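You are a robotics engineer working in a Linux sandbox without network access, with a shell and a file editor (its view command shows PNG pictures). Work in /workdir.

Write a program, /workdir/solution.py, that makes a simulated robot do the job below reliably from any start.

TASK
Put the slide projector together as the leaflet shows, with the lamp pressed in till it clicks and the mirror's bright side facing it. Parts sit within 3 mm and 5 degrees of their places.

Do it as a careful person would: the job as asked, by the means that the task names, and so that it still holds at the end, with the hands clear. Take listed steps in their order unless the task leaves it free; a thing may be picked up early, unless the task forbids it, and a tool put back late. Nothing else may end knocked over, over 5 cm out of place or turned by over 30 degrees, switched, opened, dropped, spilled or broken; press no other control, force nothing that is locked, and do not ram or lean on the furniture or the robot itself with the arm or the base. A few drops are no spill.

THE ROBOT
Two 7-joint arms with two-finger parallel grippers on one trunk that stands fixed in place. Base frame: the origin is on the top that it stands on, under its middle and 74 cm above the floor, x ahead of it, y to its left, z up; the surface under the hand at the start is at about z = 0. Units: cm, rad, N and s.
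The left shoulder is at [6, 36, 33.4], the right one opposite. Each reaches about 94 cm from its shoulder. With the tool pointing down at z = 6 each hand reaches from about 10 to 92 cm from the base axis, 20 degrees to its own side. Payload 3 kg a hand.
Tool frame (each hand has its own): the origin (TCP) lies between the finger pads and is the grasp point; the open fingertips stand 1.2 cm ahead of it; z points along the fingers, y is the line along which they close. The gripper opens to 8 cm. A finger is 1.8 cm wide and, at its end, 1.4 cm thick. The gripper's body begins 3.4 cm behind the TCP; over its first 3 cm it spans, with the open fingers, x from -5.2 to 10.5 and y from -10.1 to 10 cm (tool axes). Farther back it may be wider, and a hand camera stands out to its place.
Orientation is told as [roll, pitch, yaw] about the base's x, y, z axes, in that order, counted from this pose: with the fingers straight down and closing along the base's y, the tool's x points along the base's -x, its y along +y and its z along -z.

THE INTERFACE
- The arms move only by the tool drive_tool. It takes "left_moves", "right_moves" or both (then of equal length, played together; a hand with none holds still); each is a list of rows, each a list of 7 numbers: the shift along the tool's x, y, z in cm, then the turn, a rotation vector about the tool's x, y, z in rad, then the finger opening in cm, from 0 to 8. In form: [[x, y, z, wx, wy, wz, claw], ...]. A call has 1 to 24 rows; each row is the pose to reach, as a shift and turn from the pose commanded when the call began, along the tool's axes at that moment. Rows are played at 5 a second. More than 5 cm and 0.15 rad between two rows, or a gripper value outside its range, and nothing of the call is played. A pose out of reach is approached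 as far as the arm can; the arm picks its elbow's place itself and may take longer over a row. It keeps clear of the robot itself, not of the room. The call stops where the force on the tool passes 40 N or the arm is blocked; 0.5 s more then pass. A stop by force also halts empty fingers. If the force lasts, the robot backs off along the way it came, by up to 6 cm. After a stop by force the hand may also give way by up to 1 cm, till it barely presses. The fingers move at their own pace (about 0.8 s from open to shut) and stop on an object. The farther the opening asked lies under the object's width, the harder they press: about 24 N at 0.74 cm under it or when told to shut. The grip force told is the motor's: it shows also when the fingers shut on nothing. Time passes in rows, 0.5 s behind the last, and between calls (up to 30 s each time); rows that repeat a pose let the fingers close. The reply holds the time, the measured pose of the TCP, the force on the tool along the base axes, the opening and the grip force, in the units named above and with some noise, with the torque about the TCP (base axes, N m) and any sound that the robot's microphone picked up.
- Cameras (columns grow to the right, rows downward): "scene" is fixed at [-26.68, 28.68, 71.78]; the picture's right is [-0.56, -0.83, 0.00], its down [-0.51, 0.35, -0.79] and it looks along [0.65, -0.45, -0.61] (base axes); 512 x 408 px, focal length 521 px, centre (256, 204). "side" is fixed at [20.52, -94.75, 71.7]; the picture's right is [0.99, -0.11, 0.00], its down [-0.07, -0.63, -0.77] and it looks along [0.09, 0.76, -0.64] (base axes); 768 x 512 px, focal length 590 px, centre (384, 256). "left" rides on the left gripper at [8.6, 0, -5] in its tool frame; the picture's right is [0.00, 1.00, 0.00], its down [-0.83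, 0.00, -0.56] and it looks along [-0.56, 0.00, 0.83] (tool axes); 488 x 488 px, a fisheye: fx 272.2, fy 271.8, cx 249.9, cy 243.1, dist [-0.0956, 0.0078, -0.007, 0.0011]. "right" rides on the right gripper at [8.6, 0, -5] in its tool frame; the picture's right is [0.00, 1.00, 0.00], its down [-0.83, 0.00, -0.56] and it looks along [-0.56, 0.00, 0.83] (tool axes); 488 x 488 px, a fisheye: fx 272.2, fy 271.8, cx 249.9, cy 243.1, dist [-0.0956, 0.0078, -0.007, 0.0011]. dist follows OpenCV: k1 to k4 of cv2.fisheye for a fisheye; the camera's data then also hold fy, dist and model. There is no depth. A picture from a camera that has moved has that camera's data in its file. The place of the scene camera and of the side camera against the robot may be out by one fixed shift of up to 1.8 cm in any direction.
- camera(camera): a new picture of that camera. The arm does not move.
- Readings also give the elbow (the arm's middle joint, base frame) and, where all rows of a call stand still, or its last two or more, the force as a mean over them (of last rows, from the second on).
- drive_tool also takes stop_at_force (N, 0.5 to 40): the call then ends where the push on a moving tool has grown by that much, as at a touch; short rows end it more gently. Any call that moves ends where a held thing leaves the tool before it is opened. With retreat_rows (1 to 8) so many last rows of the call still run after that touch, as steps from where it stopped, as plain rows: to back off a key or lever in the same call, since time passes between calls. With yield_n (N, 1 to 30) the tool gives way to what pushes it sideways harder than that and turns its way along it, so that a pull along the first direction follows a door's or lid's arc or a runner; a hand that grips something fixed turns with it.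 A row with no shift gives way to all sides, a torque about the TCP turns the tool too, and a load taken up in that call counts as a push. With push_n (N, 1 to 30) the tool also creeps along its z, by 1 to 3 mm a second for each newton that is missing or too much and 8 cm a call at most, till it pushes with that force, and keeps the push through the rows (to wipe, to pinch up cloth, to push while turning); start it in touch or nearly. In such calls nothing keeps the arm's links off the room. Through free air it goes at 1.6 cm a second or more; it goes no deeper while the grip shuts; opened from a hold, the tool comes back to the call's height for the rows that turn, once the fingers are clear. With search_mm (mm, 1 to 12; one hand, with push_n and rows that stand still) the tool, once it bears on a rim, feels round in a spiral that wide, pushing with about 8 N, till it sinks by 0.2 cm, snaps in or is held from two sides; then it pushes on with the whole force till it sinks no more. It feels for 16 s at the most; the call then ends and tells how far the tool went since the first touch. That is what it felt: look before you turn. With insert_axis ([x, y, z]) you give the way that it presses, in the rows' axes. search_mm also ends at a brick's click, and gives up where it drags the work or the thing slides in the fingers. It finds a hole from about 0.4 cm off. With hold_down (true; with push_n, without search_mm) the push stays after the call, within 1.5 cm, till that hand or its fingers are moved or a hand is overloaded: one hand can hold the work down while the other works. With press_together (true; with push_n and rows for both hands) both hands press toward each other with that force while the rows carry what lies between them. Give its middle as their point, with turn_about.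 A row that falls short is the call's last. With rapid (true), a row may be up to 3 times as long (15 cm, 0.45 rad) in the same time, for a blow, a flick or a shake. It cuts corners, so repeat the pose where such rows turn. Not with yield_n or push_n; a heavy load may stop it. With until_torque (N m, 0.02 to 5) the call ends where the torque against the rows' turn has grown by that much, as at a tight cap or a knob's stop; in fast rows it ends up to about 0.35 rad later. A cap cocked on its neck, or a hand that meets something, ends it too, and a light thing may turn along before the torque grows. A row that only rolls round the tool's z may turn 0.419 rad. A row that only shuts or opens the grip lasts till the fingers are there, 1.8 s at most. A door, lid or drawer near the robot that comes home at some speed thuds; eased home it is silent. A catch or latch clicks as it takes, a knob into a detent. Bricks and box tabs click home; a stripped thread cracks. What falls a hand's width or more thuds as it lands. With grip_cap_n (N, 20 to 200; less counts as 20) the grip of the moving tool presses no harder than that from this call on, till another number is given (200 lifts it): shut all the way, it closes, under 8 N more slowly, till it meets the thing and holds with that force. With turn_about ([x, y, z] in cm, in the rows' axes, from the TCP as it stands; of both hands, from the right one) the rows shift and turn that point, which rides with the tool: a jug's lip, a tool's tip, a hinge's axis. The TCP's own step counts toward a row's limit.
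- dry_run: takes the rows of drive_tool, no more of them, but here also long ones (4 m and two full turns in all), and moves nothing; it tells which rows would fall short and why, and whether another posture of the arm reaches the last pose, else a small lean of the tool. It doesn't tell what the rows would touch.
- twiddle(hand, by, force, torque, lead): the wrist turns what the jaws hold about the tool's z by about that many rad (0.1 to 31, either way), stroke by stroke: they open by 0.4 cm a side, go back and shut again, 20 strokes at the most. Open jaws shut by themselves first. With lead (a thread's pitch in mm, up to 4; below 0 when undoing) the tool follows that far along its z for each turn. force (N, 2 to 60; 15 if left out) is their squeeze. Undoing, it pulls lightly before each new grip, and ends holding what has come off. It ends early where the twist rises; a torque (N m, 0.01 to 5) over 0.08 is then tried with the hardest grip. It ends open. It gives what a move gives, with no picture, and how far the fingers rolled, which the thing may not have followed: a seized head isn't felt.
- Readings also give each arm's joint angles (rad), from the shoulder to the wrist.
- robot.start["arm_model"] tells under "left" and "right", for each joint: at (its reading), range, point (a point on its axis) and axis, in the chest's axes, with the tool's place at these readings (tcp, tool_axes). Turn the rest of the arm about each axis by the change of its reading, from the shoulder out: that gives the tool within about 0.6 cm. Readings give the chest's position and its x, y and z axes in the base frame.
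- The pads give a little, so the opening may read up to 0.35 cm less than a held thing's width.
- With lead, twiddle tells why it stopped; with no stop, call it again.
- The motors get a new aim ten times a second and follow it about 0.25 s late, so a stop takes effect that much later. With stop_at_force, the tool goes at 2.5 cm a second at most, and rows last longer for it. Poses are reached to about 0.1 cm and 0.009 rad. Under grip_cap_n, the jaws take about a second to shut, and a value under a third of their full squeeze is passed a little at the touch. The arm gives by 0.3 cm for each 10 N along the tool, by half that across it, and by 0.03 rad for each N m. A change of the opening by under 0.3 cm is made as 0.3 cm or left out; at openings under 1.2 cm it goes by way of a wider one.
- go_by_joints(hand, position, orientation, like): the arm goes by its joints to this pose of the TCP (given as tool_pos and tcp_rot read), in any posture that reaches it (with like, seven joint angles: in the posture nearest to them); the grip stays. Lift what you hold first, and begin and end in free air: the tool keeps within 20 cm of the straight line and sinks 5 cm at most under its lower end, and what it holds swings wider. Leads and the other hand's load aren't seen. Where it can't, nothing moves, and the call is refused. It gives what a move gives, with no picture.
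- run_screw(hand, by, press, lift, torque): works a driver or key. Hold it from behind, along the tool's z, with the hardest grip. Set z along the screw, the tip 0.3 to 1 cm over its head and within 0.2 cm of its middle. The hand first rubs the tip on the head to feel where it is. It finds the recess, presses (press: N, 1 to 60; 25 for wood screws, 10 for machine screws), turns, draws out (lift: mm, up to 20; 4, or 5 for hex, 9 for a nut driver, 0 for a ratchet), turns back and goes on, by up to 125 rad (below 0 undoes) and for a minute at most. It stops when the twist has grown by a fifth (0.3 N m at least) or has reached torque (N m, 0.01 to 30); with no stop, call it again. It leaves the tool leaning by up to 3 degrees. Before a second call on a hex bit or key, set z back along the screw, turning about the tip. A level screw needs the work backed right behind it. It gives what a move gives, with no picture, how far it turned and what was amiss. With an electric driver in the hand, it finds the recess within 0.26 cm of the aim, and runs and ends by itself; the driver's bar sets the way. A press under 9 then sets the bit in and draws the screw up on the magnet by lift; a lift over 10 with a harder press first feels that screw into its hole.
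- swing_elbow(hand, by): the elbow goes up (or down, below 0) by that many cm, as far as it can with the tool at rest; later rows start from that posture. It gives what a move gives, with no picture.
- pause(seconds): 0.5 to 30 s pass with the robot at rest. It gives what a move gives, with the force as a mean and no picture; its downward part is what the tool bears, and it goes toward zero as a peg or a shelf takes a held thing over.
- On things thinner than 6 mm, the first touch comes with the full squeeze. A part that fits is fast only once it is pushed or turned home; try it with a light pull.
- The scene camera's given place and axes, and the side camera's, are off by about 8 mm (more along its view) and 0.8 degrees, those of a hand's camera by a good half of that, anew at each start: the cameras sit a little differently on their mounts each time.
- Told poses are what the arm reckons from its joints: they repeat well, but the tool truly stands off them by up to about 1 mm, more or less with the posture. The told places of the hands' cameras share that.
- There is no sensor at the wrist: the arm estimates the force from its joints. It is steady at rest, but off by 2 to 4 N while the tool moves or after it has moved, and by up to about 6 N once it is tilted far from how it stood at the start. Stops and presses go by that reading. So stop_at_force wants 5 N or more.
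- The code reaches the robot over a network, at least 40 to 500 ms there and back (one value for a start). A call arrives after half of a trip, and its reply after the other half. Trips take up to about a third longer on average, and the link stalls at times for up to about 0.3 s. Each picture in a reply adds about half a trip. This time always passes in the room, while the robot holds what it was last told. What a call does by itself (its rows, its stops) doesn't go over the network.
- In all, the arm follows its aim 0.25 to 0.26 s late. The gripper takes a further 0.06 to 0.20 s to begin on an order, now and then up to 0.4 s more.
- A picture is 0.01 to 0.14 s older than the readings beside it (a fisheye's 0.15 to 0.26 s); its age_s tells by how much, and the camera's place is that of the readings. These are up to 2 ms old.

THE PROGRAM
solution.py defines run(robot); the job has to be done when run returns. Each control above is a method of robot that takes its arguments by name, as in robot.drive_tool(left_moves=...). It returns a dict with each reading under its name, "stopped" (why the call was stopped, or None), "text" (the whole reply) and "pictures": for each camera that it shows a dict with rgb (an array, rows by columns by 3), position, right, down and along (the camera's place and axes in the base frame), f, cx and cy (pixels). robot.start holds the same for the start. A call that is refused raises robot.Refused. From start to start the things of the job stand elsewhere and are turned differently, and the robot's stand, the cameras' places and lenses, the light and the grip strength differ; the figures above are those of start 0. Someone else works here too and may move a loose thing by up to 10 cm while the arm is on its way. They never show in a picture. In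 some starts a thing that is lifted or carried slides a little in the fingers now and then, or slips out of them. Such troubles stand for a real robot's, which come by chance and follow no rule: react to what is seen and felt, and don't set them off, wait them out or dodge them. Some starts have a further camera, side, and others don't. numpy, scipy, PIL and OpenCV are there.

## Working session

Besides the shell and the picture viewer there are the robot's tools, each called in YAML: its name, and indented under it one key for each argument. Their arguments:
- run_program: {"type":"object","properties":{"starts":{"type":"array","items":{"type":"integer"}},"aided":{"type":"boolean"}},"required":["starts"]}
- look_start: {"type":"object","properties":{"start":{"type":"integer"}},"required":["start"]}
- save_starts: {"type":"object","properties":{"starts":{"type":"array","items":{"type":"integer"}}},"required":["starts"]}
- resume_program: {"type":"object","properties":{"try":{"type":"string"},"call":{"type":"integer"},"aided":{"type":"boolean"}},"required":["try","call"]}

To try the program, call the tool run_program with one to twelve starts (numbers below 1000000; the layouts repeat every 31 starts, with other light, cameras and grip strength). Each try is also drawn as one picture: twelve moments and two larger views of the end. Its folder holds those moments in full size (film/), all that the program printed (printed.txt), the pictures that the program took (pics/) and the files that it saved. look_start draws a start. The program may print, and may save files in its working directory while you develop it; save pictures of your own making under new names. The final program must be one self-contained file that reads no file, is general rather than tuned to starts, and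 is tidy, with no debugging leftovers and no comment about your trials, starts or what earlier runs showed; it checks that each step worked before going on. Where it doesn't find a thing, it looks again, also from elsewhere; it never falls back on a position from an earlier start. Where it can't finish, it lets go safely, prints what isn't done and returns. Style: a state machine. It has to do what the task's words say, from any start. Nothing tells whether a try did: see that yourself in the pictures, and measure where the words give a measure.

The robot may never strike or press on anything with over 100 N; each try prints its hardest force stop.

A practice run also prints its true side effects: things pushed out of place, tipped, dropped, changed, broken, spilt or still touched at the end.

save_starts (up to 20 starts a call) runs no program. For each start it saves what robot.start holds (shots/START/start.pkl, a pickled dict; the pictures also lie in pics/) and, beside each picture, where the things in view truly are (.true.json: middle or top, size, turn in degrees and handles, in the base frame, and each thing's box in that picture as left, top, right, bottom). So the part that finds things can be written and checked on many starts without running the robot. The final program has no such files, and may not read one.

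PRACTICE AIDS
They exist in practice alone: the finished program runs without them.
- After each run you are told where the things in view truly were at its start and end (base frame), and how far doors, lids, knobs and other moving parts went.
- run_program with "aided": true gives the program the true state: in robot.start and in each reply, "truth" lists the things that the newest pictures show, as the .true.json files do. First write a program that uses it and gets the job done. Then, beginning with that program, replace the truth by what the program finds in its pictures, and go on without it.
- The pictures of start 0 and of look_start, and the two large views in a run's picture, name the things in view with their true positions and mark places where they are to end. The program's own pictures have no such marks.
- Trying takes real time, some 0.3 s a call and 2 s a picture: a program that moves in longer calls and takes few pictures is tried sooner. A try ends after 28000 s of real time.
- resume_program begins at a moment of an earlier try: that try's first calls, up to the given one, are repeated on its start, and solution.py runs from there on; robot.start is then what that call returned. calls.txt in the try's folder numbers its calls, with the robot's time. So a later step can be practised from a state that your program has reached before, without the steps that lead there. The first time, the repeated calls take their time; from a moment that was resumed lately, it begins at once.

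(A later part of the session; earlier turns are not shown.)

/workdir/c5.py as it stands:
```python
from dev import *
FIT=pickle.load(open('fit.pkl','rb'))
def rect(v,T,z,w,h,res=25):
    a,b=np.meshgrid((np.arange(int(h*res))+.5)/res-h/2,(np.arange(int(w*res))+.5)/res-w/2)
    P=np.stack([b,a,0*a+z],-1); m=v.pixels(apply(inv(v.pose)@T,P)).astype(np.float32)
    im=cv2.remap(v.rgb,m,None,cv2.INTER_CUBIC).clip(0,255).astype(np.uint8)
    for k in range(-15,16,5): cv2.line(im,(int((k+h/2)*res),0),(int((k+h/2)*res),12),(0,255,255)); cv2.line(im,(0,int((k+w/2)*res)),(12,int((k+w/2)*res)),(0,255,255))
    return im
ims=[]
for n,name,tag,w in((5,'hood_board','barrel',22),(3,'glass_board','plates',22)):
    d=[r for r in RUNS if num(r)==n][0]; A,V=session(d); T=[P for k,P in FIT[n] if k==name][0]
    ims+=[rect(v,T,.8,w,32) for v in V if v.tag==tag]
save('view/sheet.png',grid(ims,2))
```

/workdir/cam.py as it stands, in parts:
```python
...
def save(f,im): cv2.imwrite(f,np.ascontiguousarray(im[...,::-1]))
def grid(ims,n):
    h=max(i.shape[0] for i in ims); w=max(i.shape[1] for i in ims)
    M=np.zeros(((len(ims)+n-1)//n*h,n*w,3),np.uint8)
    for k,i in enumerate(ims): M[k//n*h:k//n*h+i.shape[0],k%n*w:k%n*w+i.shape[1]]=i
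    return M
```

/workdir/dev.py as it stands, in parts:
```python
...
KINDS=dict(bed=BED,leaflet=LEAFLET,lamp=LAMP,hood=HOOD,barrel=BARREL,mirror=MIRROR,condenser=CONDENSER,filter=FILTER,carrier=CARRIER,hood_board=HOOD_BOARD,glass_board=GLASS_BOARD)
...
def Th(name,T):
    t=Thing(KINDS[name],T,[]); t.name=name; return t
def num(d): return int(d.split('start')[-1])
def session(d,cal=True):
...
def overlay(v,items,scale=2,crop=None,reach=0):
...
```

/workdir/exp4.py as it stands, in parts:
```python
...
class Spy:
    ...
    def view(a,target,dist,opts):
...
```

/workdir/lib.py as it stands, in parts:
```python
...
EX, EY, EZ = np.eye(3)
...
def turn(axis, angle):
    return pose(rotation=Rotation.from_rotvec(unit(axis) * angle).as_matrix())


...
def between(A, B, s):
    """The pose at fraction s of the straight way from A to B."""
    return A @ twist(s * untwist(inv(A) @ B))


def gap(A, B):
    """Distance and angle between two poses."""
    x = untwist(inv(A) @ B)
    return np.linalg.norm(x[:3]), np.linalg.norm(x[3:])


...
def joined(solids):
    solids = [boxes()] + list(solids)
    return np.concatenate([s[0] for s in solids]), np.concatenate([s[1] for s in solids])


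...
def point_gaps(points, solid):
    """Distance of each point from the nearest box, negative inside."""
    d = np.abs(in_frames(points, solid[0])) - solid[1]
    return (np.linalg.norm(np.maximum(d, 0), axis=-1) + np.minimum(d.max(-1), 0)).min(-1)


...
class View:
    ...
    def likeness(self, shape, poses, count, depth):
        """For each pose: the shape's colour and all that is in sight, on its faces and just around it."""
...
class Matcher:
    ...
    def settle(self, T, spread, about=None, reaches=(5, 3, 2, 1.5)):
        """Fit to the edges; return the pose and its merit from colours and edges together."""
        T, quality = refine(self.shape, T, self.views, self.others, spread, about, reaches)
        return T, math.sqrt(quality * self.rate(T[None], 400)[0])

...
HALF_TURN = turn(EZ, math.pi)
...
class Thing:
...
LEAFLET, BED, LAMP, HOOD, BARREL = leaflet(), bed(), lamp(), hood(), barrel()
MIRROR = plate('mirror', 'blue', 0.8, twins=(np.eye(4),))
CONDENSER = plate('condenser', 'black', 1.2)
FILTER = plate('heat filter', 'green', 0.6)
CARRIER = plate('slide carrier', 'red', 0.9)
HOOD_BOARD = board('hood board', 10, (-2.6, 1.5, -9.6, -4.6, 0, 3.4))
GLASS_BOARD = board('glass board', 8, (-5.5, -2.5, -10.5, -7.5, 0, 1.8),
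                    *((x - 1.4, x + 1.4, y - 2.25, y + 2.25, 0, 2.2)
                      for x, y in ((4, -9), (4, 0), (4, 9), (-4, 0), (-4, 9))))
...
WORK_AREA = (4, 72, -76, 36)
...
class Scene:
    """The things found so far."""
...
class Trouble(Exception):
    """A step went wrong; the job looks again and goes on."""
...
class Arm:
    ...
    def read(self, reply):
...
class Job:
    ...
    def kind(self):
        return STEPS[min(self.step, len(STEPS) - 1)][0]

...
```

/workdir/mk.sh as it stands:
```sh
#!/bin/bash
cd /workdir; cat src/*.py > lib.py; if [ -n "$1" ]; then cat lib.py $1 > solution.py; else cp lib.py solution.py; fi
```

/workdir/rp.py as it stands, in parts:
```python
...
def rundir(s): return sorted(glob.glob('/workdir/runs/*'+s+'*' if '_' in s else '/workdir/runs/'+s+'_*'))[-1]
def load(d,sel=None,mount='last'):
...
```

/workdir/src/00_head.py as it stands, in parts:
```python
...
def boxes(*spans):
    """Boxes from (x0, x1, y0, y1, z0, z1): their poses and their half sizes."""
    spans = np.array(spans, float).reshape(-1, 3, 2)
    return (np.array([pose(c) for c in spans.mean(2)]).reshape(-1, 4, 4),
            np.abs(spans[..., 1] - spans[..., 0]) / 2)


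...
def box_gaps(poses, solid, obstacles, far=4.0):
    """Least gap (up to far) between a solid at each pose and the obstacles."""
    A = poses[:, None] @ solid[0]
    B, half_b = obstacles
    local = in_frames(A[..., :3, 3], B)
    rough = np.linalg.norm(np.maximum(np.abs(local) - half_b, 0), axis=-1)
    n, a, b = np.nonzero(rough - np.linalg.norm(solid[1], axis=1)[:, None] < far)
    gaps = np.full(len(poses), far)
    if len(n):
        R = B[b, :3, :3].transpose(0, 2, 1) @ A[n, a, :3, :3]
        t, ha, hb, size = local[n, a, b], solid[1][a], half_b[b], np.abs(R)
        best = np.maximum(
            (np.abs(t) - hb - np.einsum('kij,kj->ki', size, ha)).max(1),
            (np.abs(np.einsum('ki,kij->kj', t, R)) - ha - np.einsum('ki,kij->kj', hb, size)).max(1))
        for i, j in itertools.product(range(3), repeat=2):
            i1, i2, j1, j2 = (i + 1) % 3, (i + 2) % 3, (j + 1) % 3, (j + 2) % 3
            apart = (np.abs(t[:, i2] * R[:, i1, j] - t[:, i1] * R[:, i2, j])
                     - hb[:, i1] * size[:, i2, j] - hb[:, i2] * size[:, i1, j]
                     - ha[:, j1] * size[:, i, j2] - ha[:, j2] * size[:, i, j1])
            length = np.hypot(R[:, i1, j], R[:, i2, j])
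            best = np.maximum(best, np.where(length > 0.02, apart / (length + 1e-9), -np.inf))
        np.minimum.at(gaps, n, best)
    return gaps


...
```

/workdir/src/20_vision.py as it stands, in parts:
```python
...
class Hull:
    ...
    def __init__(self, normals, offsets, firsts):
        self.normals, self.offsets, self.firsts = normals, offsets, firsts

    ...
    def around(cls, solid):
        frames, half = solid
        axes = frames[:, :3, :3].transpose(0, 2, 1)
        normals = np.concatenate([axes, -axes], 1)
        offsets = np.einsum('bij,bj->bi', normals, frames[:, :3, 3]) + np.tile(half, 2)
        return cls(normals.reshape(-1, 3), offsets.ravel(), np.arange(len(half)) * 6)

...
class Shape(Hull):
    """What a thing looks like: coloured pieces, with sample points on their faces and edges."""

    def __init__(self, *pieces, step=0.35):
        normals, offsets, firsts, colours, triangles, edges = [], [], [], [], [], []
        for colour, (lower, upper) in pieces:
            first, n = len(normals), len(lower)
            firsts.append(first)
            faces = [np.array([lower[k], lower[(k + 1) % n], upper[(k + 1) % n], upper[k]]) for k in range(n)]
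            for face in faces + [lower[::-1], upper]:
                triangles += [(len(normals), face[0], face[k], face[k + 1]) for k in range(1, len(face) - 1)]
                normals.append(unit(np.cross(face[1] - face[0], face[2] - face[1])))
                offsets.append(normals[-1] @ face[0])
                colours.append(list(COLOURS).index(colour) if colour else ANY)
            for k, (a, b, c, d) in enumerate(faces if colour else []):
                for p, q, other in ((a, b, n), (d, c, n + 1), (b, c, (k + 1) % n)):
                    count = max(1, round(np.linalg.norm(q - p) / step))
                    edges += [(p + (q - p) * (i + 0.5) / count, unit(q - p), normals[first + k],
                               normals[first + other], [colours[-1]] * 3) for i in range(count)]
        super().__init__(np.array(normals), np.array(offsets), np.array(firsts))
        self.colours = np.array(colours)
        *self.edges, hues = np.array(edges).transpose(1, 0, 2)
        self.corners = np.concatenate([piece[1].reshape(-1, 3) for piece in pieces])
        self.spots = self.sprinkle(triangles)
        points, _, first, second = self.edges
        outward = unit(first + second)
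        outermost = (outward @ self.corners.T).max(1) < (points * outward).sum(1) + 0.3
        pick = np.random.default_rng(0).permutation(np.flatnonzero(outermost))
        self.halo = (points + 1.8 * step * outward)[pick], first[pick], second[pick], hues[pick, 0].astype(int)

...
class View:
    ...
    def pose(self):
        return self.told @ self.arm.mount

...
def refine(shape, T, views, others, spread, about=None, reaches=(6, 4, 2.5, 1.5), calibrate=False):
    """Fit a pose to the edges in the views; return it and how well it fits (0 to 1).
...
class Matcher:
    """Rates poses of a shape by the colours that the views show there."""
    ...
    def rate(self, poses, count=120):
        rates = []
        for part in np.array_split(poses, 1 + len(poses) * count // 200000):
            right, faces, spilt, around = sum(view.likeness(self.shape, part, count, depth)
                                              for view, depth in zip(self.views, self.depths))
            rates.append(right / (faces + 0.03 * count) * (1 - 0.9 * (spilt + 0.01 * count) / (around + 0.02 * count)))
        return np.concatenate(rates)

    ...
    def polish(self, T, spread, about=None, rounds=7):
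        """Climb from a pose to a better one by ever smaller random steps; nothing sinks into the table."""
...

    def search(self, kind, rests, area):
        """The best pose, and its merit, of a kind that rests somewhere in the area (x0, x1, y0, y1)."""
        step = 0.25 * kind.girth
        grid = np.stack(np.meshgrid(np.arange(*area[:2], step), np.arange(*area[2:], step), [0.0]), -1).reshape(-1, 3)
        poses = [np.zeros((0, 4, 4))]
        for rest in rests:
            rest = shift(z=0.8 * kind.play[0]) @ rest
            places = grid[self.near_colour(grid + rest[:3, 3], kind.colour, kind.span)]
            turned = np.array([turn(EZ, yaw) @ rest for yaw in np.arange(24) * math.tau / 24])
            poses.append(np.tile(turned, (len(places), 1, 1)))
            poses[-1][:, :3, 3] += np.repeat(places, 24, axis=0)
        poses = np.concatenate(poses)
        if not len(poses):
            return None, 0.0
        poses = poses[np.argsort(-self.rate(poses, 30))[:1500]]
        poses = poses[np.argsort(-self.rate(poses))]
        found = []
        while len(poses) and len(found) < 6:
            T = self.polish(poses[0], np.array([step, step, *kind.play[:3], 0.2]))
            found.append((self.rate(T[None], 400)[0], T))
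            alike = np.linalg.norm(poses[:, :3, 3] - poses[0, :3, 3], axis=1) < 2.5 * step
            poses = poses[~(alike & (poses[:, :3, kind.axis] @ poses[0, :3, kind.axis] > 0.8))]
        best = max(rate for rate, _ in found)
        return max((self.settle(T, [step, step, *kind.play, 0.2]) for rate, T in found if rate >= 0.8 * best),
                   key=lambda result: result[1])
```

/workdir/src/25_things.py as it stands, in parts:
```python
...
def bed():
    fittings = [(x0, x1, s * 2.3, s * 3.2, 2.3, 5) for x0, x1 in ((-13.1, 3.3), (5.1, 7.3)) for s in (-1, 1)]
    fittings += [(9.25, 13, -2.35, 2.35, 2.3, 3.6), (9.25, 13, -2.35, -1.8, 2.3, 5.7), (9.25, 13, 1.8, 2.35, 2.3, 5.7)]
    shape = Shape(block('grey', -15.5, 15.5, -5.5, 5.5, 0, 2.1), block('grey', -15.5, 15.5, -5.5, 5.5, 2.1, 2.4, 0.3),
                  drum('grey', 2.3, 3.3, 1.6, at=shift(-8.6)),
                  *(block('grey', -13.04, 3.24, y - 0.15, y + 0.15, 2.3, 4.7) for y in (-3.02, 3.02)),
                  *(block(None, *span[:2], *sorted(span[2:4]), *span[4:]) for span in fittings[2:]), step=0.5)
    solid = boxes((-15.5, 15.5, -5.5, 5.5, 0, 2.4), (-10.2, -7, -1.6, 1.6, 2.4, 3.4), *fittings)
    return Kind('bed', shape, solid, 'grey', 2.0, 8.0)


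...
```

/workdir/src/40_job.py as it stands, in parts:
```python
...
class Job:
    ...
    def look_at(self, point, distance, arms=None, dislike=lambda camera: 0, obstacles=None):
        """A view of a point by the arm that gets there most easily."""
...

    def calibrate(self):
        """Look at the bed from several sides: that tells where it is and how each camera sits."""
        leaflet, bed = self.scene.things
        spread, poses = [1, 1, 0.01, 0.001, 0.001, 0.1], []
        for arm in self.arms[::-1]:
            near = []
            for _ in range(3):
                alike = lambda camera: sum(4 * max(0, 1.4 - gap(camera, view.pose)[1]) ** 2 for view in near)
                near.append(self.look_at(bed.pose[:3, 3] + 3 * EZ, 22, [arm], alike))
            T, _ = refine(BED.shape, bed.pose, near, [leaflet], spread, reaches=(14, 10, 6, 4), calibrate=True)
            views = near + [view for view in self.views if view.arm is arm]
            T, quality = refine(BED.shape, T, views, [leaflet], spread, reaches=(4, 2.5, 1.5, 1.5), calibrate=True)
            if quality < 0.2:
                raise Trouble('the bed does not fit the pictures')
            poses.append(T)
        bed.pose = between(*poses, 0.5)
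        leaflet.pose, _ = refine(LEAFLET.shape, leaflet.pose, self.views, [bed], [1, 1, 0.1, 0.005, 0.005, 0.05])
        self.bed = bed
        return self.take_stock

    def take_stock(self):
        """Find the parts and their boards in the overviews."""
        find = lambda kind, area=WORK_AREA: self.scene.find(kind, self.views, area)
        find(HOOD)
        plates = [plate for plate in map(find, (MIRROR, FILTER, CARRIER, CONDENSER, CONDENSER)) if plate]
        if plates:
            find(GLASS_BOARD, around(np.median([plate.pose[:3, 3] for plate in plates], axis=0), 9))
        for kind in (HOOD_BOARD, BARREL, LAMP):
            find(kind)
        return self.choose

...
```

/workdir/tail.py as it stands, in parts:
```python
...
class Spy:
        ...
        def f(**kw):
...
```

View /workdir/view/sheet.png

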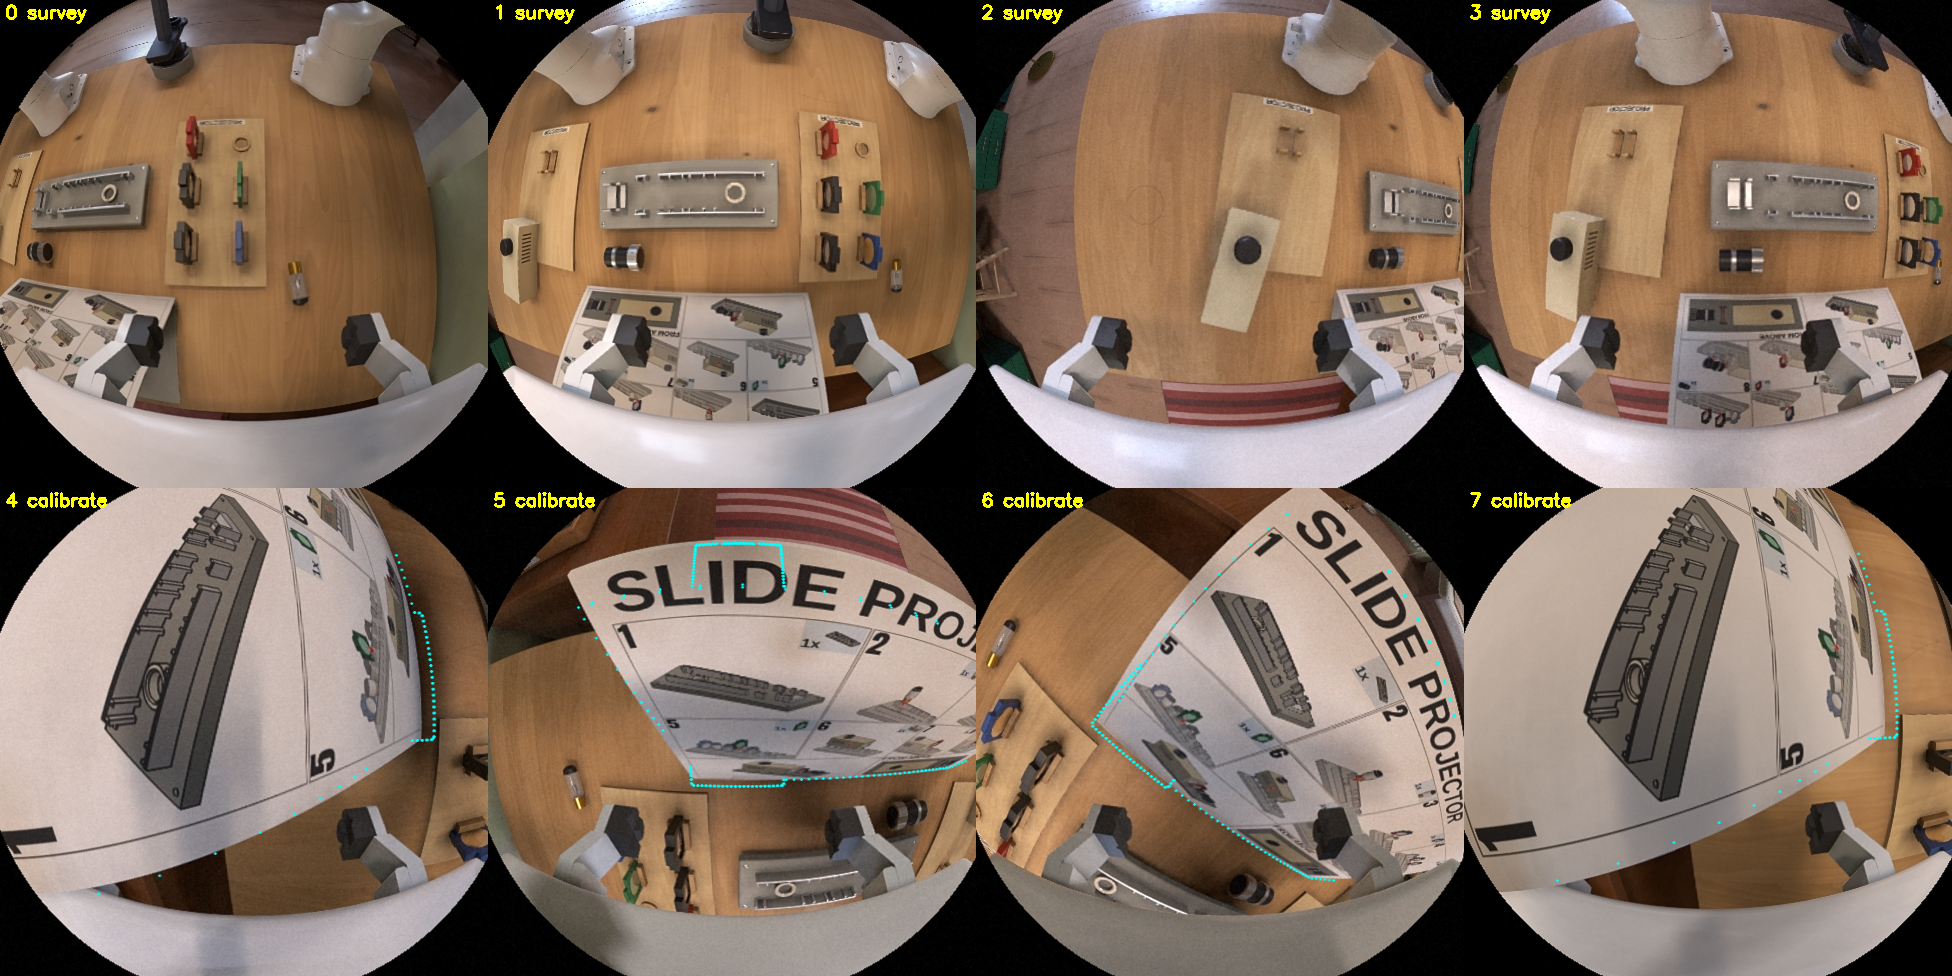

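```bash
cd /workdir && python3 - <<'E'
s=open('/workdir/src/20_vision.py').read()
s=s.replace('''        poses = poses[np.argsort(-self.rate(poses, 30))[:1500]]
        poses = poses[np.argsort(-self.rate(poses))]
        found = []
''','''        poses = poses[np.argsort(-self.rate(poses, 30))[:3000]]
        if self.others:
            points = self.shape.spots[0][:12] @ poses[:, :3, :3].transpose(0, 2, 1) + poses[:, None, :3, 3]
            inside = point_gaps(points, joined(thing.solid for thing in self.others)) < 0.5
            poses = poses[inside.mean(1) < 0.5][:1500]
        if not len(poses):
            return None, 0.0
        poses = poses[np.argsort(-self.rate(poses))]
        found = []
''').replace('''        poses = np.concatenate(poses)
        if not len(poses):
            return None, 0.0
''','''        poses = np.concatenate(poses)
''')
open('/workdir/src/20_vision.py','w').write(s)
E
./mk.sh tail.py; cat > c6.py <<'E'
from rp import *
FIT=pickle.load(open('fit.pkl','rb'))
def stock(vs,n,first=None):
    sc=Scene(); o=''
    def find(k,area=WORK_AREA):
        nonlocal o
        T,merit=Matcher(k.shape,vs,sc.things).search(k,k.rests[:1],area)
        if T is None: o+=f' {k.name}:NONE'; return
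        F=[P for m,P in FIT[n] if KINDS[m] is k]; o+=' %s %.2f'%(k.name[:2]+k.name[-1],merit)
        if F:
            P=min(F,key=lambda P:gap(P,T)[0]); c=T[:3,k.axis]@P[:3,k.axis]
            if k in(MIRROR,FILTER,CARRIER,CONDENSER): c=abs(c)
            e,a=gap(P,T)[0],math.degrees(math.acos(min(1,c))); o+=('(%.1f %.0f)'%(e,a) if e>.4 or a>5 else '')
        sc.things.append(Thing(k,T,vs)); return sc.things[-1]
    find(LEAFLET); find(BED)
    if first: first()
    find(HOOD); pl=[find(k) for k in(MIRROR,FILTER,CARRIER,CONDENSER,CONDENSER)]
    find(GLASS_BOARD,around(np.median([p.pose[:3,3] for p in pl if p],axis=0),9))
    for k in(HOOD_BOARD,BARREL,LAMP): find(k)
    return o
if __name__=='__main__':
  M=pickle.load(open('mounts.pkl','rb'))
  if sys.argv[1]=='1':
    A,V=load(rundir('012'),range(4),None)
    def cal():
        for k in A: A[k].mount=M[7][k]
    print(stock(V,7,cal),flush=True)
  for d in RUNS[int(sys.argv[1])::2]:
    A,V=session(d,False); t0=time.time()
    def cal():
        for k in A: A[k].mount=M[num(d)][k]
    print(num(d),stock([v for v in V if v.tag=='survey'],num(d),cal),'%.0fs'%(time.time()-t0),flush=True)
E
export OMP_NUM_THREADS=1; (timeout 560 python3 c6.py 0 > o0.txt 2>&1 & timeout 560 python3 c6.py 1 > o1.txt 2>&1; wait); cat o0.txt o1.txt
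```

```text
0  let 0.51(0.9 0) bed 0.32(35.6 87) hod 0.61 mir 0.51 her 0.61 slr 0.63 cor 0.43 cor 0.43 gld 0.49 hod 0.59 lel 0.54 lap 0.62 23s
2  let 0.46(0.5 1) bed 0.46(0.9 0) hod 0.57 mir 0.45 her 0.58 slr 0.65 cor 0.37 cor 0.36 gld 0.57 hod 0.65 lel 0.55(0.1 5) lap 0.59 23s
4  let 0.57 bed 0.24(1.1 173) hod 0.54 mir 0.55 her 0.63 slr 0.64 cor 0.47 cor 0.48 gld 0.50 hod 0.58 lel 0.59 lap 0.60 24s
6  let 0.57(0.6 0) bed 0.34(35.6 89) hod 0.56 mir 0.52 her 0.63 slr 0.64 cor 0.47 cor 0.50 gld 0.49 hod 0.62 lel 0.63 lap 0.56 22s
8  let 0.61 bed 0.25(0.9 173) hod 0.62 mir 0.56 her 0.63 slr 0.65 cor 0.46 cor 0.50 gld 0.51 hod 0.66 lel 0.56 lap 0.62 22s
10  let 0.58 bed 0.25(1.6 8) hod 0.62 mir 0.51 her 0.60 slr 0.66 cor 0.42 cor 0.36(0.8 4) gld 0.55 hod 0.65 lel 0.53 lap 0.60 22s
14  let 0.55(0.7 1) bed 0.25(1.7 7) hod 0.56 mir 0.46 her 0.57 slr 0.60 cor 0.41 cor 0.33 gld 0.54 hod 0.63 lel 0.57 lap 0.63 23s
17  let 0.54 bed 0.24(1.0 8) hod 0.53 mir 0.55 her 0.64 slr 0.68 cor 0.49 cor 0.51 gld 0.52 hod 0.66 lel 0.61 lap 0.66 22s
20  let 0.62(1.2 1) bed 0.27(0.5 177) hod 0.55 mir 0.51 her 0.61 slr 0.64 cor 0.42 cor 0.37 gld 0.55 hod 0.63 lel 0.60 lap 0.60 22s
 let 0.46(1.3 1) bed 0.42(35.8 90) hod 0.60 mir 0.53 her 0.64 slr 0.66 cor 0.44 cor 0.43 gld 0.53 hod 0.67 lel 0.55 lap 0.62
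1  let 0.52(0.8 0) bed 0.23(1.7 174) hod 0.52 mir 0.53 her 0.61 slr 0.63 cor 0.42 cor 0.45 gld 0.46 hod 0.58 lel 0.36(1.0 178) lap 0.54 22s
3  let 0.43 bed 0.27(37.2 92) hod 0.54 mir 0.55 her 0.64 slr 0.68 cor 0.41 cor 0.39 gld 0.55 hod 0.63 lel 0.57 lap 0.62 23s
5  let 0.60(0.4 0) bed 0.33(37.5 91) hod 0.56 mir 0.52 her 0.59 slr 0.66(0.4 3) cor 0.44 cor 0.43 gld 0.53 hod 0.62 lel 0.59 lap 0.60 22s
7  let 0.57(0.6 0) bed 0.26(35.5 79) hod 0.59 mir 0.55 her 0.65 slr 0.68 cor 0.49 cor 0.52 gld 0.53 hod 0.69 lel 0.56 lap 0.60 23s
9  let 0.56(0.5 0) bed 0.49 hod 0.61 mir 0.51 her 0.61 slr 0.65 cor 0.41 cor 0.45 gld 0.57 hod 0.66 lel 0.58 lap 0.63 23s
12  let 0.57(0.6 0) bed 0.27(35.9 106) hod 0.51 mir 0.56 her 0.64 slr 0.66 cor 0.48 cor 0.51 gld 0.49 hod 0.60 lel 0.58 lap 0.56 23s
15  let 0.49 bed 0.39(0.6 180) hod 0.60 mir 0.50 her 0.60 slr 0.65 cor 0.39 cor 0.34 gld 0.54 hod 0.61 lel 0.59 lap 0.60 26s
18  let 0.51 bed 0.23(1.4 173) hod 0.61 mir 0.55 her 0.65 slr 0.64 cor 0.48 cor 0.49 gld 0.46 hod 0.65 lel 0.55 lap 0.61 22s
```

```bash
cd /workdir && cat > c7.py <<'E'
from rp import *
FIT=pickle.load(open('fit.pkl','rb'))
for d in RUNS[3:6]:
    A,V=session(d,False); vs=[v for v in V if v.tag=='survey']; F=dict(FIT[num(d)]); oth=[Th('leaflet',F['leaflet'])]
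    m=Matcher(BED.shape,vs,oth); P=F['bed']
    print(num(d),m.rate(np.array([P@turn(EZ,a) for a in(0,.05,.1,.2,.4,math.pi)]),400),m.settle(P,[2,2,.05,.003,.003,.2])[1],m.settle(P@HALF_TURN,[2,2,.05,.003,.003,.2])[1])
    for v,dp in zip(vs,m.depths): print(v.likeness(BED.shape,P[None],400,dp).T)
print(len(BED.shape.spots[0]),np.histogram(BED.shape.spots[0][:400,2],5),len(BED.shape.halo[0]))
v=vs[1]; save('view/sheet.png',grid([overlay(v,[Th('bed',P)],1.5),cv2.resize((v.chance[...,[4,2,5]]*255).astype(np.uint8),None,fx=1.5,fy=1.5)],2))
E
OMP_NUM_THREADS=1 python3 c7.py; grep -n "bed" t[5-8].py c2.py c4.py c5.py | head
```

```text
3 [0.37  0.379 0.392 0.447 0.457 0.4  ] 0.33591020484093265 0.3505263710710345
[[ 78.632 103.423  56.914 103.   ]]
[[103.102 124.496  57.773  96.   ]]
[[ 66.552 110.285  53.413 122.   ]]
[[108.101 132.534  65.019  99.   ]]
4 [0.399 0.415 0.433 0.467 0.449 0.427] 0.33591752211489917 0.3232083489864054
[[ 87.65  112.818  60.994  96.   ]]
[[110.1   131.17   59.673  98.   ]]
[[46.518 92.581 20.269 73.   ]]
[[ 99.56  126.21   51.918 120.   ]]
5 [0.433 0.45  0.446 0.499 0.495 0.448] 0.4525699260696006 0.44299865447700354
[[ 83.701 103.532  57.527 103.   ]]
[[107.213 124.507  58.435  96.   ]]
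[[ 80.884 110.332  40.956 122.   ]]
[[112.571 132.544  56.126  99.   ]]
1742 (array([154,  32, 146,  38,  30]), array([0.  , 0.94, 1.88, 2.82, 3.76, 4.7 ])) 276
t5.py:13:R=[pickle.load(open(f'runs/004_start0/{n}.pkl','rb'))['reading'] for n in [f'bed{k}' for k in range(18)]+[f'own{k}' for k in range(9)]]
```

View /workdir/view/sheet.png

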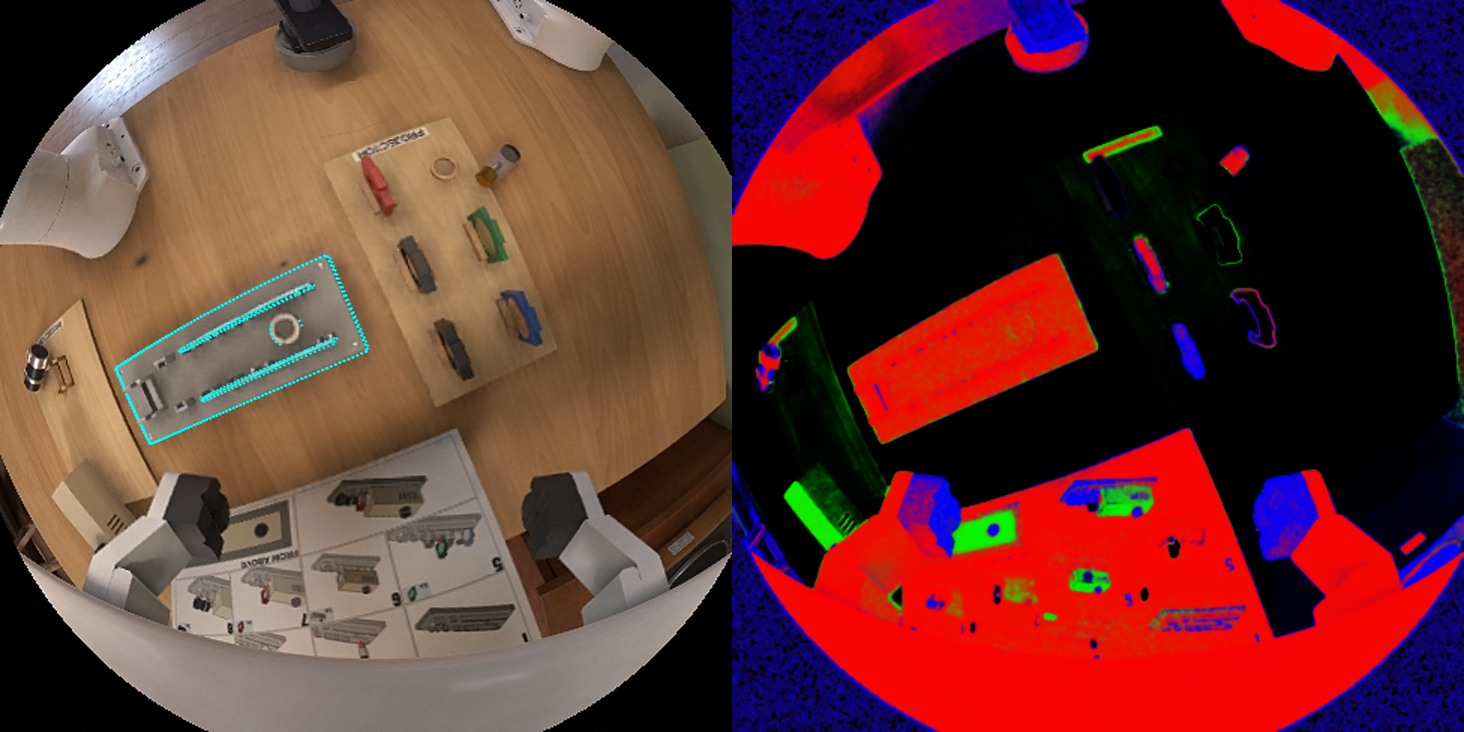

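```bash
cd /workdir && python3 - <<'E'
s=open('/workdir/src/20_vision.py').read()
s=s.replace("def __init__(self, *pieces, step=0.35):","def __init__(self, *pieces, step=0.35, halo_below=math.inf):")
s=s.replace("pick = np.random.default_rng(0).permutation(np.flatnonzero(outermost))","pick = np.random.default_rng(0).permutation(np.flatnonzero(outermost & (points[:, 2] < halo_below)))")
s=s.replace('''"""What a thing looks like: coloured pieces, with sample points on their faces and edges."""''','''"""What a thing looks like: coloured pieces, with points on their faces, their edges and in a halo around."""''')
open('/workdir/src/20_vision.py','w').write(s)
s=open('/workdir/src/25_things.py').read()
s=s.replace("for span in fittings[2:]), step=0.5)","for span in fittings[2:]),\n                  step=0.5, halo_below=2.5)")
open('/workdir/src/25_things.py','w').write(s)
E
./mk.sh tail.py; cat > c7.py <<'E'
from rp import *
FIT=pickle.load(open('fit.pkl','rb'))
for d in RUNS[int(sys.argv[1])::2]:
    A,V=session(d,False); vs=[v for v in V if v.tag=='survey']; F=dict(FIT[num(d)]); sc=Scene(); lf=sc.find(LEAFLET,vs); oth=[lf]
    m=Matcher(BED.shape,vs,oth); P=F['bed']; T,me=m.search(BED,BED.rests,WORK_AREA); o='%d %.2f %.1f %.0f |'%(num(d),me,gap(T,P)[0],math.degrees(gap(T,P)[1]))
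    if gap(T,P)[1]>2: T=T@HALF_TURN
    for k in A:
      near=[v for v in V if v.side==k and v.tag=='bed']; sp=[1,1,.01,.001,.001,.1]
      for W in(T,T@HALF_TURN):
        A[k].mount=np.eye(4); W,_=refine(BED.shape,W,near,oth,sp,reaches=(14,10,6,4),calibrate=True); W,q=refine(BED.shape,W,near+[v for v in vs if v.side==k],oth,sp,reaches=(4,2.5,1.5,1.5),calibrate=True); o+=' %.2f(%.2f)'%(q,gap(W,P)[0])
    print(o,flush=True)
E
export OMP_NUM_THREADS=1; (timeout 560 python3 c7.py 0 > o0.txt 2>&1 & timeout 560 python3 c7.py 1 > o1.txt 2>&1; wait); cat o0.txt o1.txt
```

```text
0 0.48 0.5 0 | 0.50(0.11) 0.45(0.10) 0.44(0.06) 0.40(0.06)
2 0.50 0.9 0 | 0.44(0.07) 0.41(0.09) 0.44(0.13) 0.39(0.13)
4 0.42 0.5 180 | 0.50(0.07) 0.45(0.08) 0.46(0.19) 0.42(0.20)
6 0.46 0.7 0 | 0.49(0.07) 0.44(0.08) 0.46(0.16) 0.41(0.17)
8 0.49 0.5 0 | 0.50(0.12) 0.45(0.13) 0.48(0.12) 0.43(0.10)
10 0.48 0.3 1 | 0.51(0.06) 0.46(0.06) 0.48(0.14) 0.43(0.13)
14 0.49 0.5 0 | 0.49(0.09) 0.43(0.09) 0.45(0.10) 0.41(0.10)
17 0.40 0.6 0 | 0.50(0.02) 0.45(0.03) 0.47(0.13) 0.42(0.14)
20 0.47 0.1 0 | 0.50(0.05) 0.44(0.04) 0.47(0.11) 0.42(0.10)
1 0.48 0.8 0 | 0.48(0.12) 0.43(0.12) 0.44(0.16) 0.40(0.14)
3 0.45 0.7 180 | 0.51(0.05) 0.46(0.06) 0.47(0.15) 0.43(0.17)
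5 0.61 0.3 0 | 0.53(0.14) 0.48(0.15) 0.49(0.22) 0.45(0.23)
7 0.43 0.2 0 | 0.51(0.09) 0.46(0.10) 0.46(0.10) 0.42(0.11)
9 0.54 0.3 0 | 0.50(0.07) 0.46(0.08) 0.48(0.16) 0.44(0.16)
12 0.49 0.2 0 | 0.50(0.09) 0.45(0.09) 0.49(0.12) 0.43(0.14)
15 0.42 0.6 180 | 0.49(0.12) 0.46(0.11) 0.46(0.15) 0.43(0.15)
18 0.46 0.7 0 | 0.49(0.13) 0.44(0.15) 0.46(0.22) 0.41(0.23)
```

```bash
cd /workdir && python3 - <<'E'
s=open('/workdir/src/40_job.py').read()
a=s.index('    def calibrate('); b=s.index('    def take_stock(')
s=s[:a]+'''    def calibrate(self):
        """Look at the bed from several sides: that tells how it stands and how each camera sits."""
        leaflet, bed = self.scene.things
        near = {arm: [] for arm in self.arms[::-1]}
        for arm, views in near.items():
            alike = lambda camera: sum(4 * max(0, 1.4 - gap(camera, view.pose)[1]) ** 2 for view in views)
            while len(views) < 3:
                views.append(self.look_at(bed.pose[:3, 3] + 3 * EZ, 22, [arm], alike))

        def fit(arm, T):
            arm.mount, spread = np.eye(4), [1, 1, 0.01, 0.001, 0.001, 0.1]
            T, _ = refine(BED.shape, T, near[arm], [leaflet], spread, reaches=(14, 10, 6, 4), calibrate=True)
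            views = near[arm] + [view for view in self.views if view.arm is arm]
            return refine(BED.shape, T, views, [leaflet], spread, reaches=(4, 2.5, 1.5, 1.5), calibrate=True)

        start = max(bed.pose, bed.pose @ HALF_TURN, key=lambda T: sum(fit(arm, T)[1] for arm in self.arms))
        poses, qualities = zip(*(fit(arm, start) for arm in self.arms))
        if min(qualities) < 0.3 or gap(*poses)[0] > 0.6:
            raise Trouble('the bed does not fit the pictures')
        bed.pose = between(*poses, 0.5)
        leaflet.pose, _ = refine(LEAFLET.shape, leaflet.pose, self.views, [bed], [1, 1, 0.1, 0.005, 0.005, 0.05])
        self.bed = bed
        return self.take_stock

'''+s[b:]
open('/workdir/src/40_job.py','w').write(s)
E
./mk.sh tail.py; OMP_NUM_THREADS=1 python3 - <<'E'
from rp import *
A,V=load(rundir('012'),range(4),None); sc=Scene(); lf=sc.find(LEAFLET,V); print(lf.pose,Matcher(BED.shape,V,[lf]).search(BED,BED.rests,WORK_AREA))
E
```

```text
[[  1.      0.006  -0.     50.352]
 [ -0.006   1.     -0.001 -15.947]
 [  0.      0.001   1.      0.053]
 [  0.      0.      0.      1.   ]] (array([[  0.011,   1.   ,  -0.   ,  33.854],
       [ -1.   ,   0.011,   0.001, -15.159],
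       [  0.001,   0.   ,   1.   ,   0.084],
       [  0.   ,   0.   ,   0.   ,   1.   ]]), 0.4270391393776383)
```

run_program:
  starts: [7]
  aided: true

```text
start 7: the program ran to its end; ended at 122 s after 91 calls; force stops 0; side effects: none; picture: runs/013_start7/film.png
truly, at the start (base frame, cm): lamp mirror middle [42.7, 16.5, 4.3], turned -90.0 degrees; condenser lens middle [42.7, 8.5, 4.3], turned -90.0 degrees; heat filter middle [33.7, 16.5, 4.3], turned -90.0 degrees; condenser lens middle [33.7, 8.5, 4.3], turned -90.0 degrees; slide carrier middle [24.7, 8.5, 4.3], turned -90.0 degrees; lens barrel middle [44.2, -25.7, 2.1], turned 90.0 degrees; lamp hood middle [44.9, -54.0, 5.8], turned -15.0 degrees; projector lamp middle [48.3, 25.2, 1.3], turned 100.0 degrees; projector leaflet middle [60.1, -14.8, 13.3], turned -91.0 degrees; projector bed middle [33.7, -15.0, 2.9], turned -90.0 degrees; projector hood board middle [31.5, -47.0, 1.7], turned -97.0 degrees; projector glass board middle [33.7, 12.5, 1.1], turned -90.0 degrees
truly, at the end (base frame, cm): lamp mirror middle [42.7, 16.5, 4.3], turned -90.0 degrees; condenser lens middle [42.7, 8.5, 4.3], turned -90.0 degrees; heat filter middle [33.7, 16.5, 4.3], turned -90.0 degrees; condenser lens middle [33.7, 8.5, 4.3], turned -90.0 degrees; slide carrier middle [24.7, 8.5, 4.3], turned -90.0 degrees; lens barrel middle [44.2, -25.7, 2.1], turned 90.0 degrees; lamp hood middle [44.9, -54.0, 5.8], turned -15.0 degrees; projector lamp middle [48.3, 25.2, 1.3], turned 100.0 degrees; projector glass board middle [33.7, 12.5, 1.1], turned -90.0 degrees; projector leaflet middle [60.1, -14.8, 13.3], turned -91.0 degrees; projector bed middle [33.7, -15.0, 2.9],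 turned -90.0 degrees
lamp: it lies otherwise than planned for
lamp: it lies otherwise than planned for
lamp: it lies otherwise than planned for
lamp: it lies otherwise than planned for
lamp: it lies otherwise than planned for
lamp: it lies otherwise than planned for
lamp: it lies otherwise than planned for
lamp: it lies otherwise than planned for
lamp: it lies otherwise than planned for
lamp: it lies otherwise than planned for
lamp: it lies otherwise than planned for
lamp: it lies otherwise than planned for
lamp: it lies otherwise than planned for
Not done: lamp, mirror, condenser, condenser, heat filter, hood, slide carrier, lens barrel
```

```bash
cd /workdir && grep -v "#" runs/013_start7/log.txt | sed -n 14,90p | cut -c1-220
```

```text
   view 9
   bed [ 33.7  -15.05   0.07] -1.5715519668389768 [array([-0.14,  0.08, -0.81, -0.  ,  0.  ,  0.  ]), array([ 0.18,  0.09, -0.62,  0.01, -0.  , -0.  ])]
take_stock lamp cpu 9
      search hood 0.60 (array([ 44.93, -54.11,   4.8 ]), array([ 0.97, -0.25, -0.  ])) 2s
      search mirror 0.53 (array([42.71, 16.42,  3.95]), array([-0., -1.,  0.])) 1s
      search heat filter 0.64 (array([33.71, 16.48,  3.93]), array([-0.02,  1.  ,  0.01])) 1s
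      search slide carrier 0.66 (array([24.81,  8.49,  3.95]), array([-0.01,  1.  ,  0.01])) 1s
      search condenser 0.45 (array([42.83,  8.61,  3.85]), array([-0.  , -1.  , -0.05])) 3s
      search condenser 0.46 (array([42.79,  8.57,  3.88]), array([ 0.  , -1.  , -0.04])) 2s
      search glass board 0.53 (array([33.71, 12.47,  0.04]), array([ 1., -0.,  0.])) 1s
      search hood board 0.68 (array([ 31.49, -47.08,   0.03]), array([ 0.99, -0.13,  0.  ])) 2s
      search lens barrel 0.56 (array([ 44.21, -25.83,   2.26]), array([-0.  ,  1.  ,  0.04])) 2s
      search lamp 0.61 (array([48.29, 25.15,  1.48]), array([ 0.98,  0.17, -0.  ])) 1s
choose lamp cpu 28
   move lamp left final w 2.4  [-0.58  0.    1.2 ] [ 0.71  0.   -0.71] take [49.47 25.36  2.06] [-0.7  -0.12 -0.7 ] 4.2 put [34.21 -6.73  7.01] [-0.61  0.35 -0.71] 3.4
approach lamp cpu 28
   view 10
      settle ['mirror'] 0.50 [42.71 16.47  3.87] [ 0.01  0.04 -0.07 -0.    0.   -0.  ]
      settle ['mirror'] 0.50 [42.71 16.45  3.88] [-0.21 -0.14 -0.05  0.    0.    0.  ]
      settle ['mirror'] 0.50 [42.7  16.43  3.84] [-0.  0. -0. -0.  0.  0.]
      bright 0.75
      settle ['heat filter'] 0.58 [33.76 16.51  3.9 ] [ 0.04  0.03 -0.03 -0.   -0.   -0.01]
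      settle ['heat filter'] 0.59 [33.67 16.45  3.84] [-0.03  0.01 -0.02 -0.    0.   -0.07]
      settle ['heat filter'] 0.59 [33.69 16.45  3.84] [-0.  0.  0.  0. -0. -0.]
      settle ['lamp'] 0.67 [48.34 25.18  1.52] [ 0.05  0.03  0.04  0.   -0.01 -0.  ]
      settle ['lamp'] 0.67 [48.34 25.18  1.5 ] [-0.08 -0.11  0.08  0.   -0.02 -0.04]
      settle ['lamp'] 0.67 [48.34 25.18  1.46] [0.01 0.   0.   0.   0.   0.  ]
TROUBLE it lies otherwise than planned for
recover lamp cpu 29
choose lamp cpu 29
   move lamp left final w 2.4  [-0.58  0.    1.2 ] [ 0.71  0.   -0.71] take [49.51 25.38  2.06] [-0.68 -0.12 -0.72] 4.2 put [34.21 -6.73  7.01] [-0.61  0.35 -0.71] 3.4
approach lamp cpu 29
   view 11
      settle ['mirror'] 0.51 [42.67 16.43  3.8 ] [-0.03  0.   -0.03  0.    0.    0.  ]
      settle ['mirror'] 0.51 [42.66 16.42  3.8 ] [-0.33 -0.1  -0.01  0.   -0.    0.01]
      settle ['mirror'] 0.51 [42.69 16.45  3.83] [-0.  0. -0. -0.  0. -0.]
      bright 0.72
      settle ['heat filter'] 0.59 [33.64 16.45  3.82] [-0.05  0.   -0.02  0.    0.   -0.  ]
      settle ['heat filter'] 0.59 [33.59 16.42  3.78] [ 0.02  0.04 -0.02  0.01  0.   -0.05]
      settle ['heat filter'] 0.59 [33.68 16.47  3.83] [-0.  0. -0. -0. -0.  0.]
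      settle ['lamp'] 0.67 [48.34 25.2   1.47] [-0.    0.03  0.02  0.   -0.    0.01]
      settle ['lamp'] 0.67 [48.34 25.2   1.46] [-0.07 -0.1   0.04  0.   -0.01 -0.03]
      settle ['lamp'] 0.67 [48.34 25.19  1.46] [-0.  0.  0.  0. -0.  0.]
TROUBLE it lies otherwise than planned for
recover lamp cpu 30
choose lamp cpu 30
   move lamp left final w 2.4  [-0.58  0.    1.2 ] [ 0.71  0.   -0.71] take [49.51 25.4   2.07] [-0.68 -0.12 -0.72] 4.2 put [34.21 -6.73  7.01] [-0.61  0.35 -0.71] 3.4
approach lamp cpu 30
   view 12
      settle ['mirror'] 0.50 [42.67 16.44  3.8 ] [-0.02 -0.01 -0.03 -0.    0.   -0.  ]
      settle ['mirror'] 0.50 [42.67 16.42  3.8 ] [-0.32 -0.1  -0.01  0.   -0.    0.01]
      settle ['mirror'] 0.50 [42.69 16.45  3.85] [-0.  0. -0. -0. -0.  0.]
      bright 0.70
      settle ['heat filter'] 0.59 [33.64 16.45  3.81] [-0.04 -0.01 -0.02 -0.    0.   -0.  ]
      settle ['heat filter'] 0.59 [33.59 16.41  3.78] [ 0.07  0.04 -0.02  0.01  0.   -0.06]
      settle ['heat filter'] 0.58 [33.8  16.55  3.94] [-0.  0. -0. -0. -0.  0.]
      settle ['lamp'] 0.67 [48.34 25.2   1.48] [-0.    0.01  0.02  0.   -0.    0.  ]
      settle ['lamp'] 0.67 [48.34 25.2   1.46] [-0.02 -0.12  0.05  0.   -0.01 -0.04]
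      settle ['lamp'] 0.66 [48.34 25.19  1.49] [-0.  0. -0.  0. -0.  0.]
TROUBLE it lies otherwise than planned for
recover lamp cpu 31
choose lamp cpu 31
   move lamp left final w 2.4  [-0.58  0.    1.2 ] [ 0.71  0.   -0.71] take [49.51 25.4   2.1 ] [-0.68 -0.12 -0.72] 4.2 put [34.21 -6.73  7.01] [-0.61  0.35 -0.71] 3.4
approach lamp cpu 31
   view 13
      settle ['mirror'] 0.50 [42.67 16.43  3.82] [-0.02 -0.01 -0.03  0.   -0.    0.  ]
      settle ['mirror'] 0.51 [42.67 16.42  3.81] [-0.22 -0.08 -0.01  0.   -0.    0.04]
      settle ['mirror'] 0.51 [42.68 16.44  3.83] [-0.  0. -0. -0. -0.  0.]
      bright 0.71
      settle ['heat filter'] 0.58 [33.77 16.53  3.92] [-0.03 -0.01 -0.02  0.   -0.   -0.  ]
      settle ['heat filter'] 0.59 [33.7  16.48  3.87] [-0.05  0.04 -0.02  0.    0.   -0.06]
      settle ['heat filter'] 0.58 [33.8  16.55  3.94] [-0.  0. -0. -0. -0. -0.]
      settle ['lamp'] 0.68 [48.34 25.2   1.49] [-0.    0.01 -0.01  0.   -0.   -0.  ]
      settle ['lamp'] 0.68 [48.34 25.2   1.46] [-0.06 -0.1   0.04  0.   -0.01 -0.03]
      settle ['lamp'] 0.67 [48.34 25.2   1.49] [-0.  0. -0.  0. -0.  0.]
TROUBLE it lies otherwise than planned for
recover lamp cpu 32
```

```bash
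cd /workdir && python3 - <<'E'
s=open('/workdir/src/00_head.py').read()
s=s.replace("gaps = np.full(len(poses), far)","gaps = np.full(len(poses), float(far))")
open('/workdir/src/00_head.py','w').write(s)
s=open('/workdir/src/20_vision.py').read()
a=s.index("        poses = poses[np.argsort(-self.rate(poses, 30))[:3000]]")
s=s[:a]+'''        poses = poses[np.argsort(-self.rate(poses, 30))[:3000]]
        poses = poses[self.vacant(poses)][:1500]
        poses = poses[np.argsort(-self.rate(poses))]
        found = []
        for _ in range(12):
            if not len(poses) or len(found) == 6:
                break
            T = self.polish(poses[0], np.array([step, step, *kind.play[:3], 0.2]))
            if self.vacant(T[None])[0]:
                found.append((self.rate(T[None], 400)[0], T))
            alike = np.linalg.norm(poses[:, :3, 3] - poses[0, :3, 3], axis=1) < 2.5 * step
            poses = poses[~(alike & (poses[:, :3, kind.axis] @ poses[0, :3, kind.axis] > 0.8))]
        fits = [self.settle(T, [step, step, *kind.play, 0.2]) for rate, T in found
                if rate >= 0.8 * max(rate for rate, _ in found)]
        return max((fit for fit in fits if self.vacant(fit[0][None])[0]), key=lambda fit: fit[1], default=(None, 0.0))


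'''
s=s.replace('''    def search(self''','''    def vacant(self, poses):
        """Which poses are not taken by another thing."""
        points = self.shape.spots[0][:12] @ poses[:, :3, :3].transpose(0, 2, 1) + poses[:, None, :3, 3]
        taken = joined([boxes((0, 1, 0, 1, -99, -98))] + [thing.solid for thing in self.others])
        return (point_gaps(points, taken) < 0.4).mean(1) < 0.6

    def search(self''')
open('/workdir/src/20_vision.py','w').write(s)
E
./mk.sh tail.py; OMP_NUM_THREADS=1 python3 - <<'E'
from c6 import *
A,V=load(rundir('013'),range(4)); print(stock(V,7))
m=Matcher(LAMP.shape,V,[]); print(m.search(LAMP,LAMP.rests,(10,12,30,32)))
E
```

```text
 let 0.57 bed 0.46 hod 0.57 mir 0.48 her 0.54 slr 0.60(0.5 2) cor 0.41(0.5 4) cor 0.35(0.5 3) gld 0.51 hod 0.58(0.5 1) lel 0.53 lap 0.58
(None, 0.0)
```

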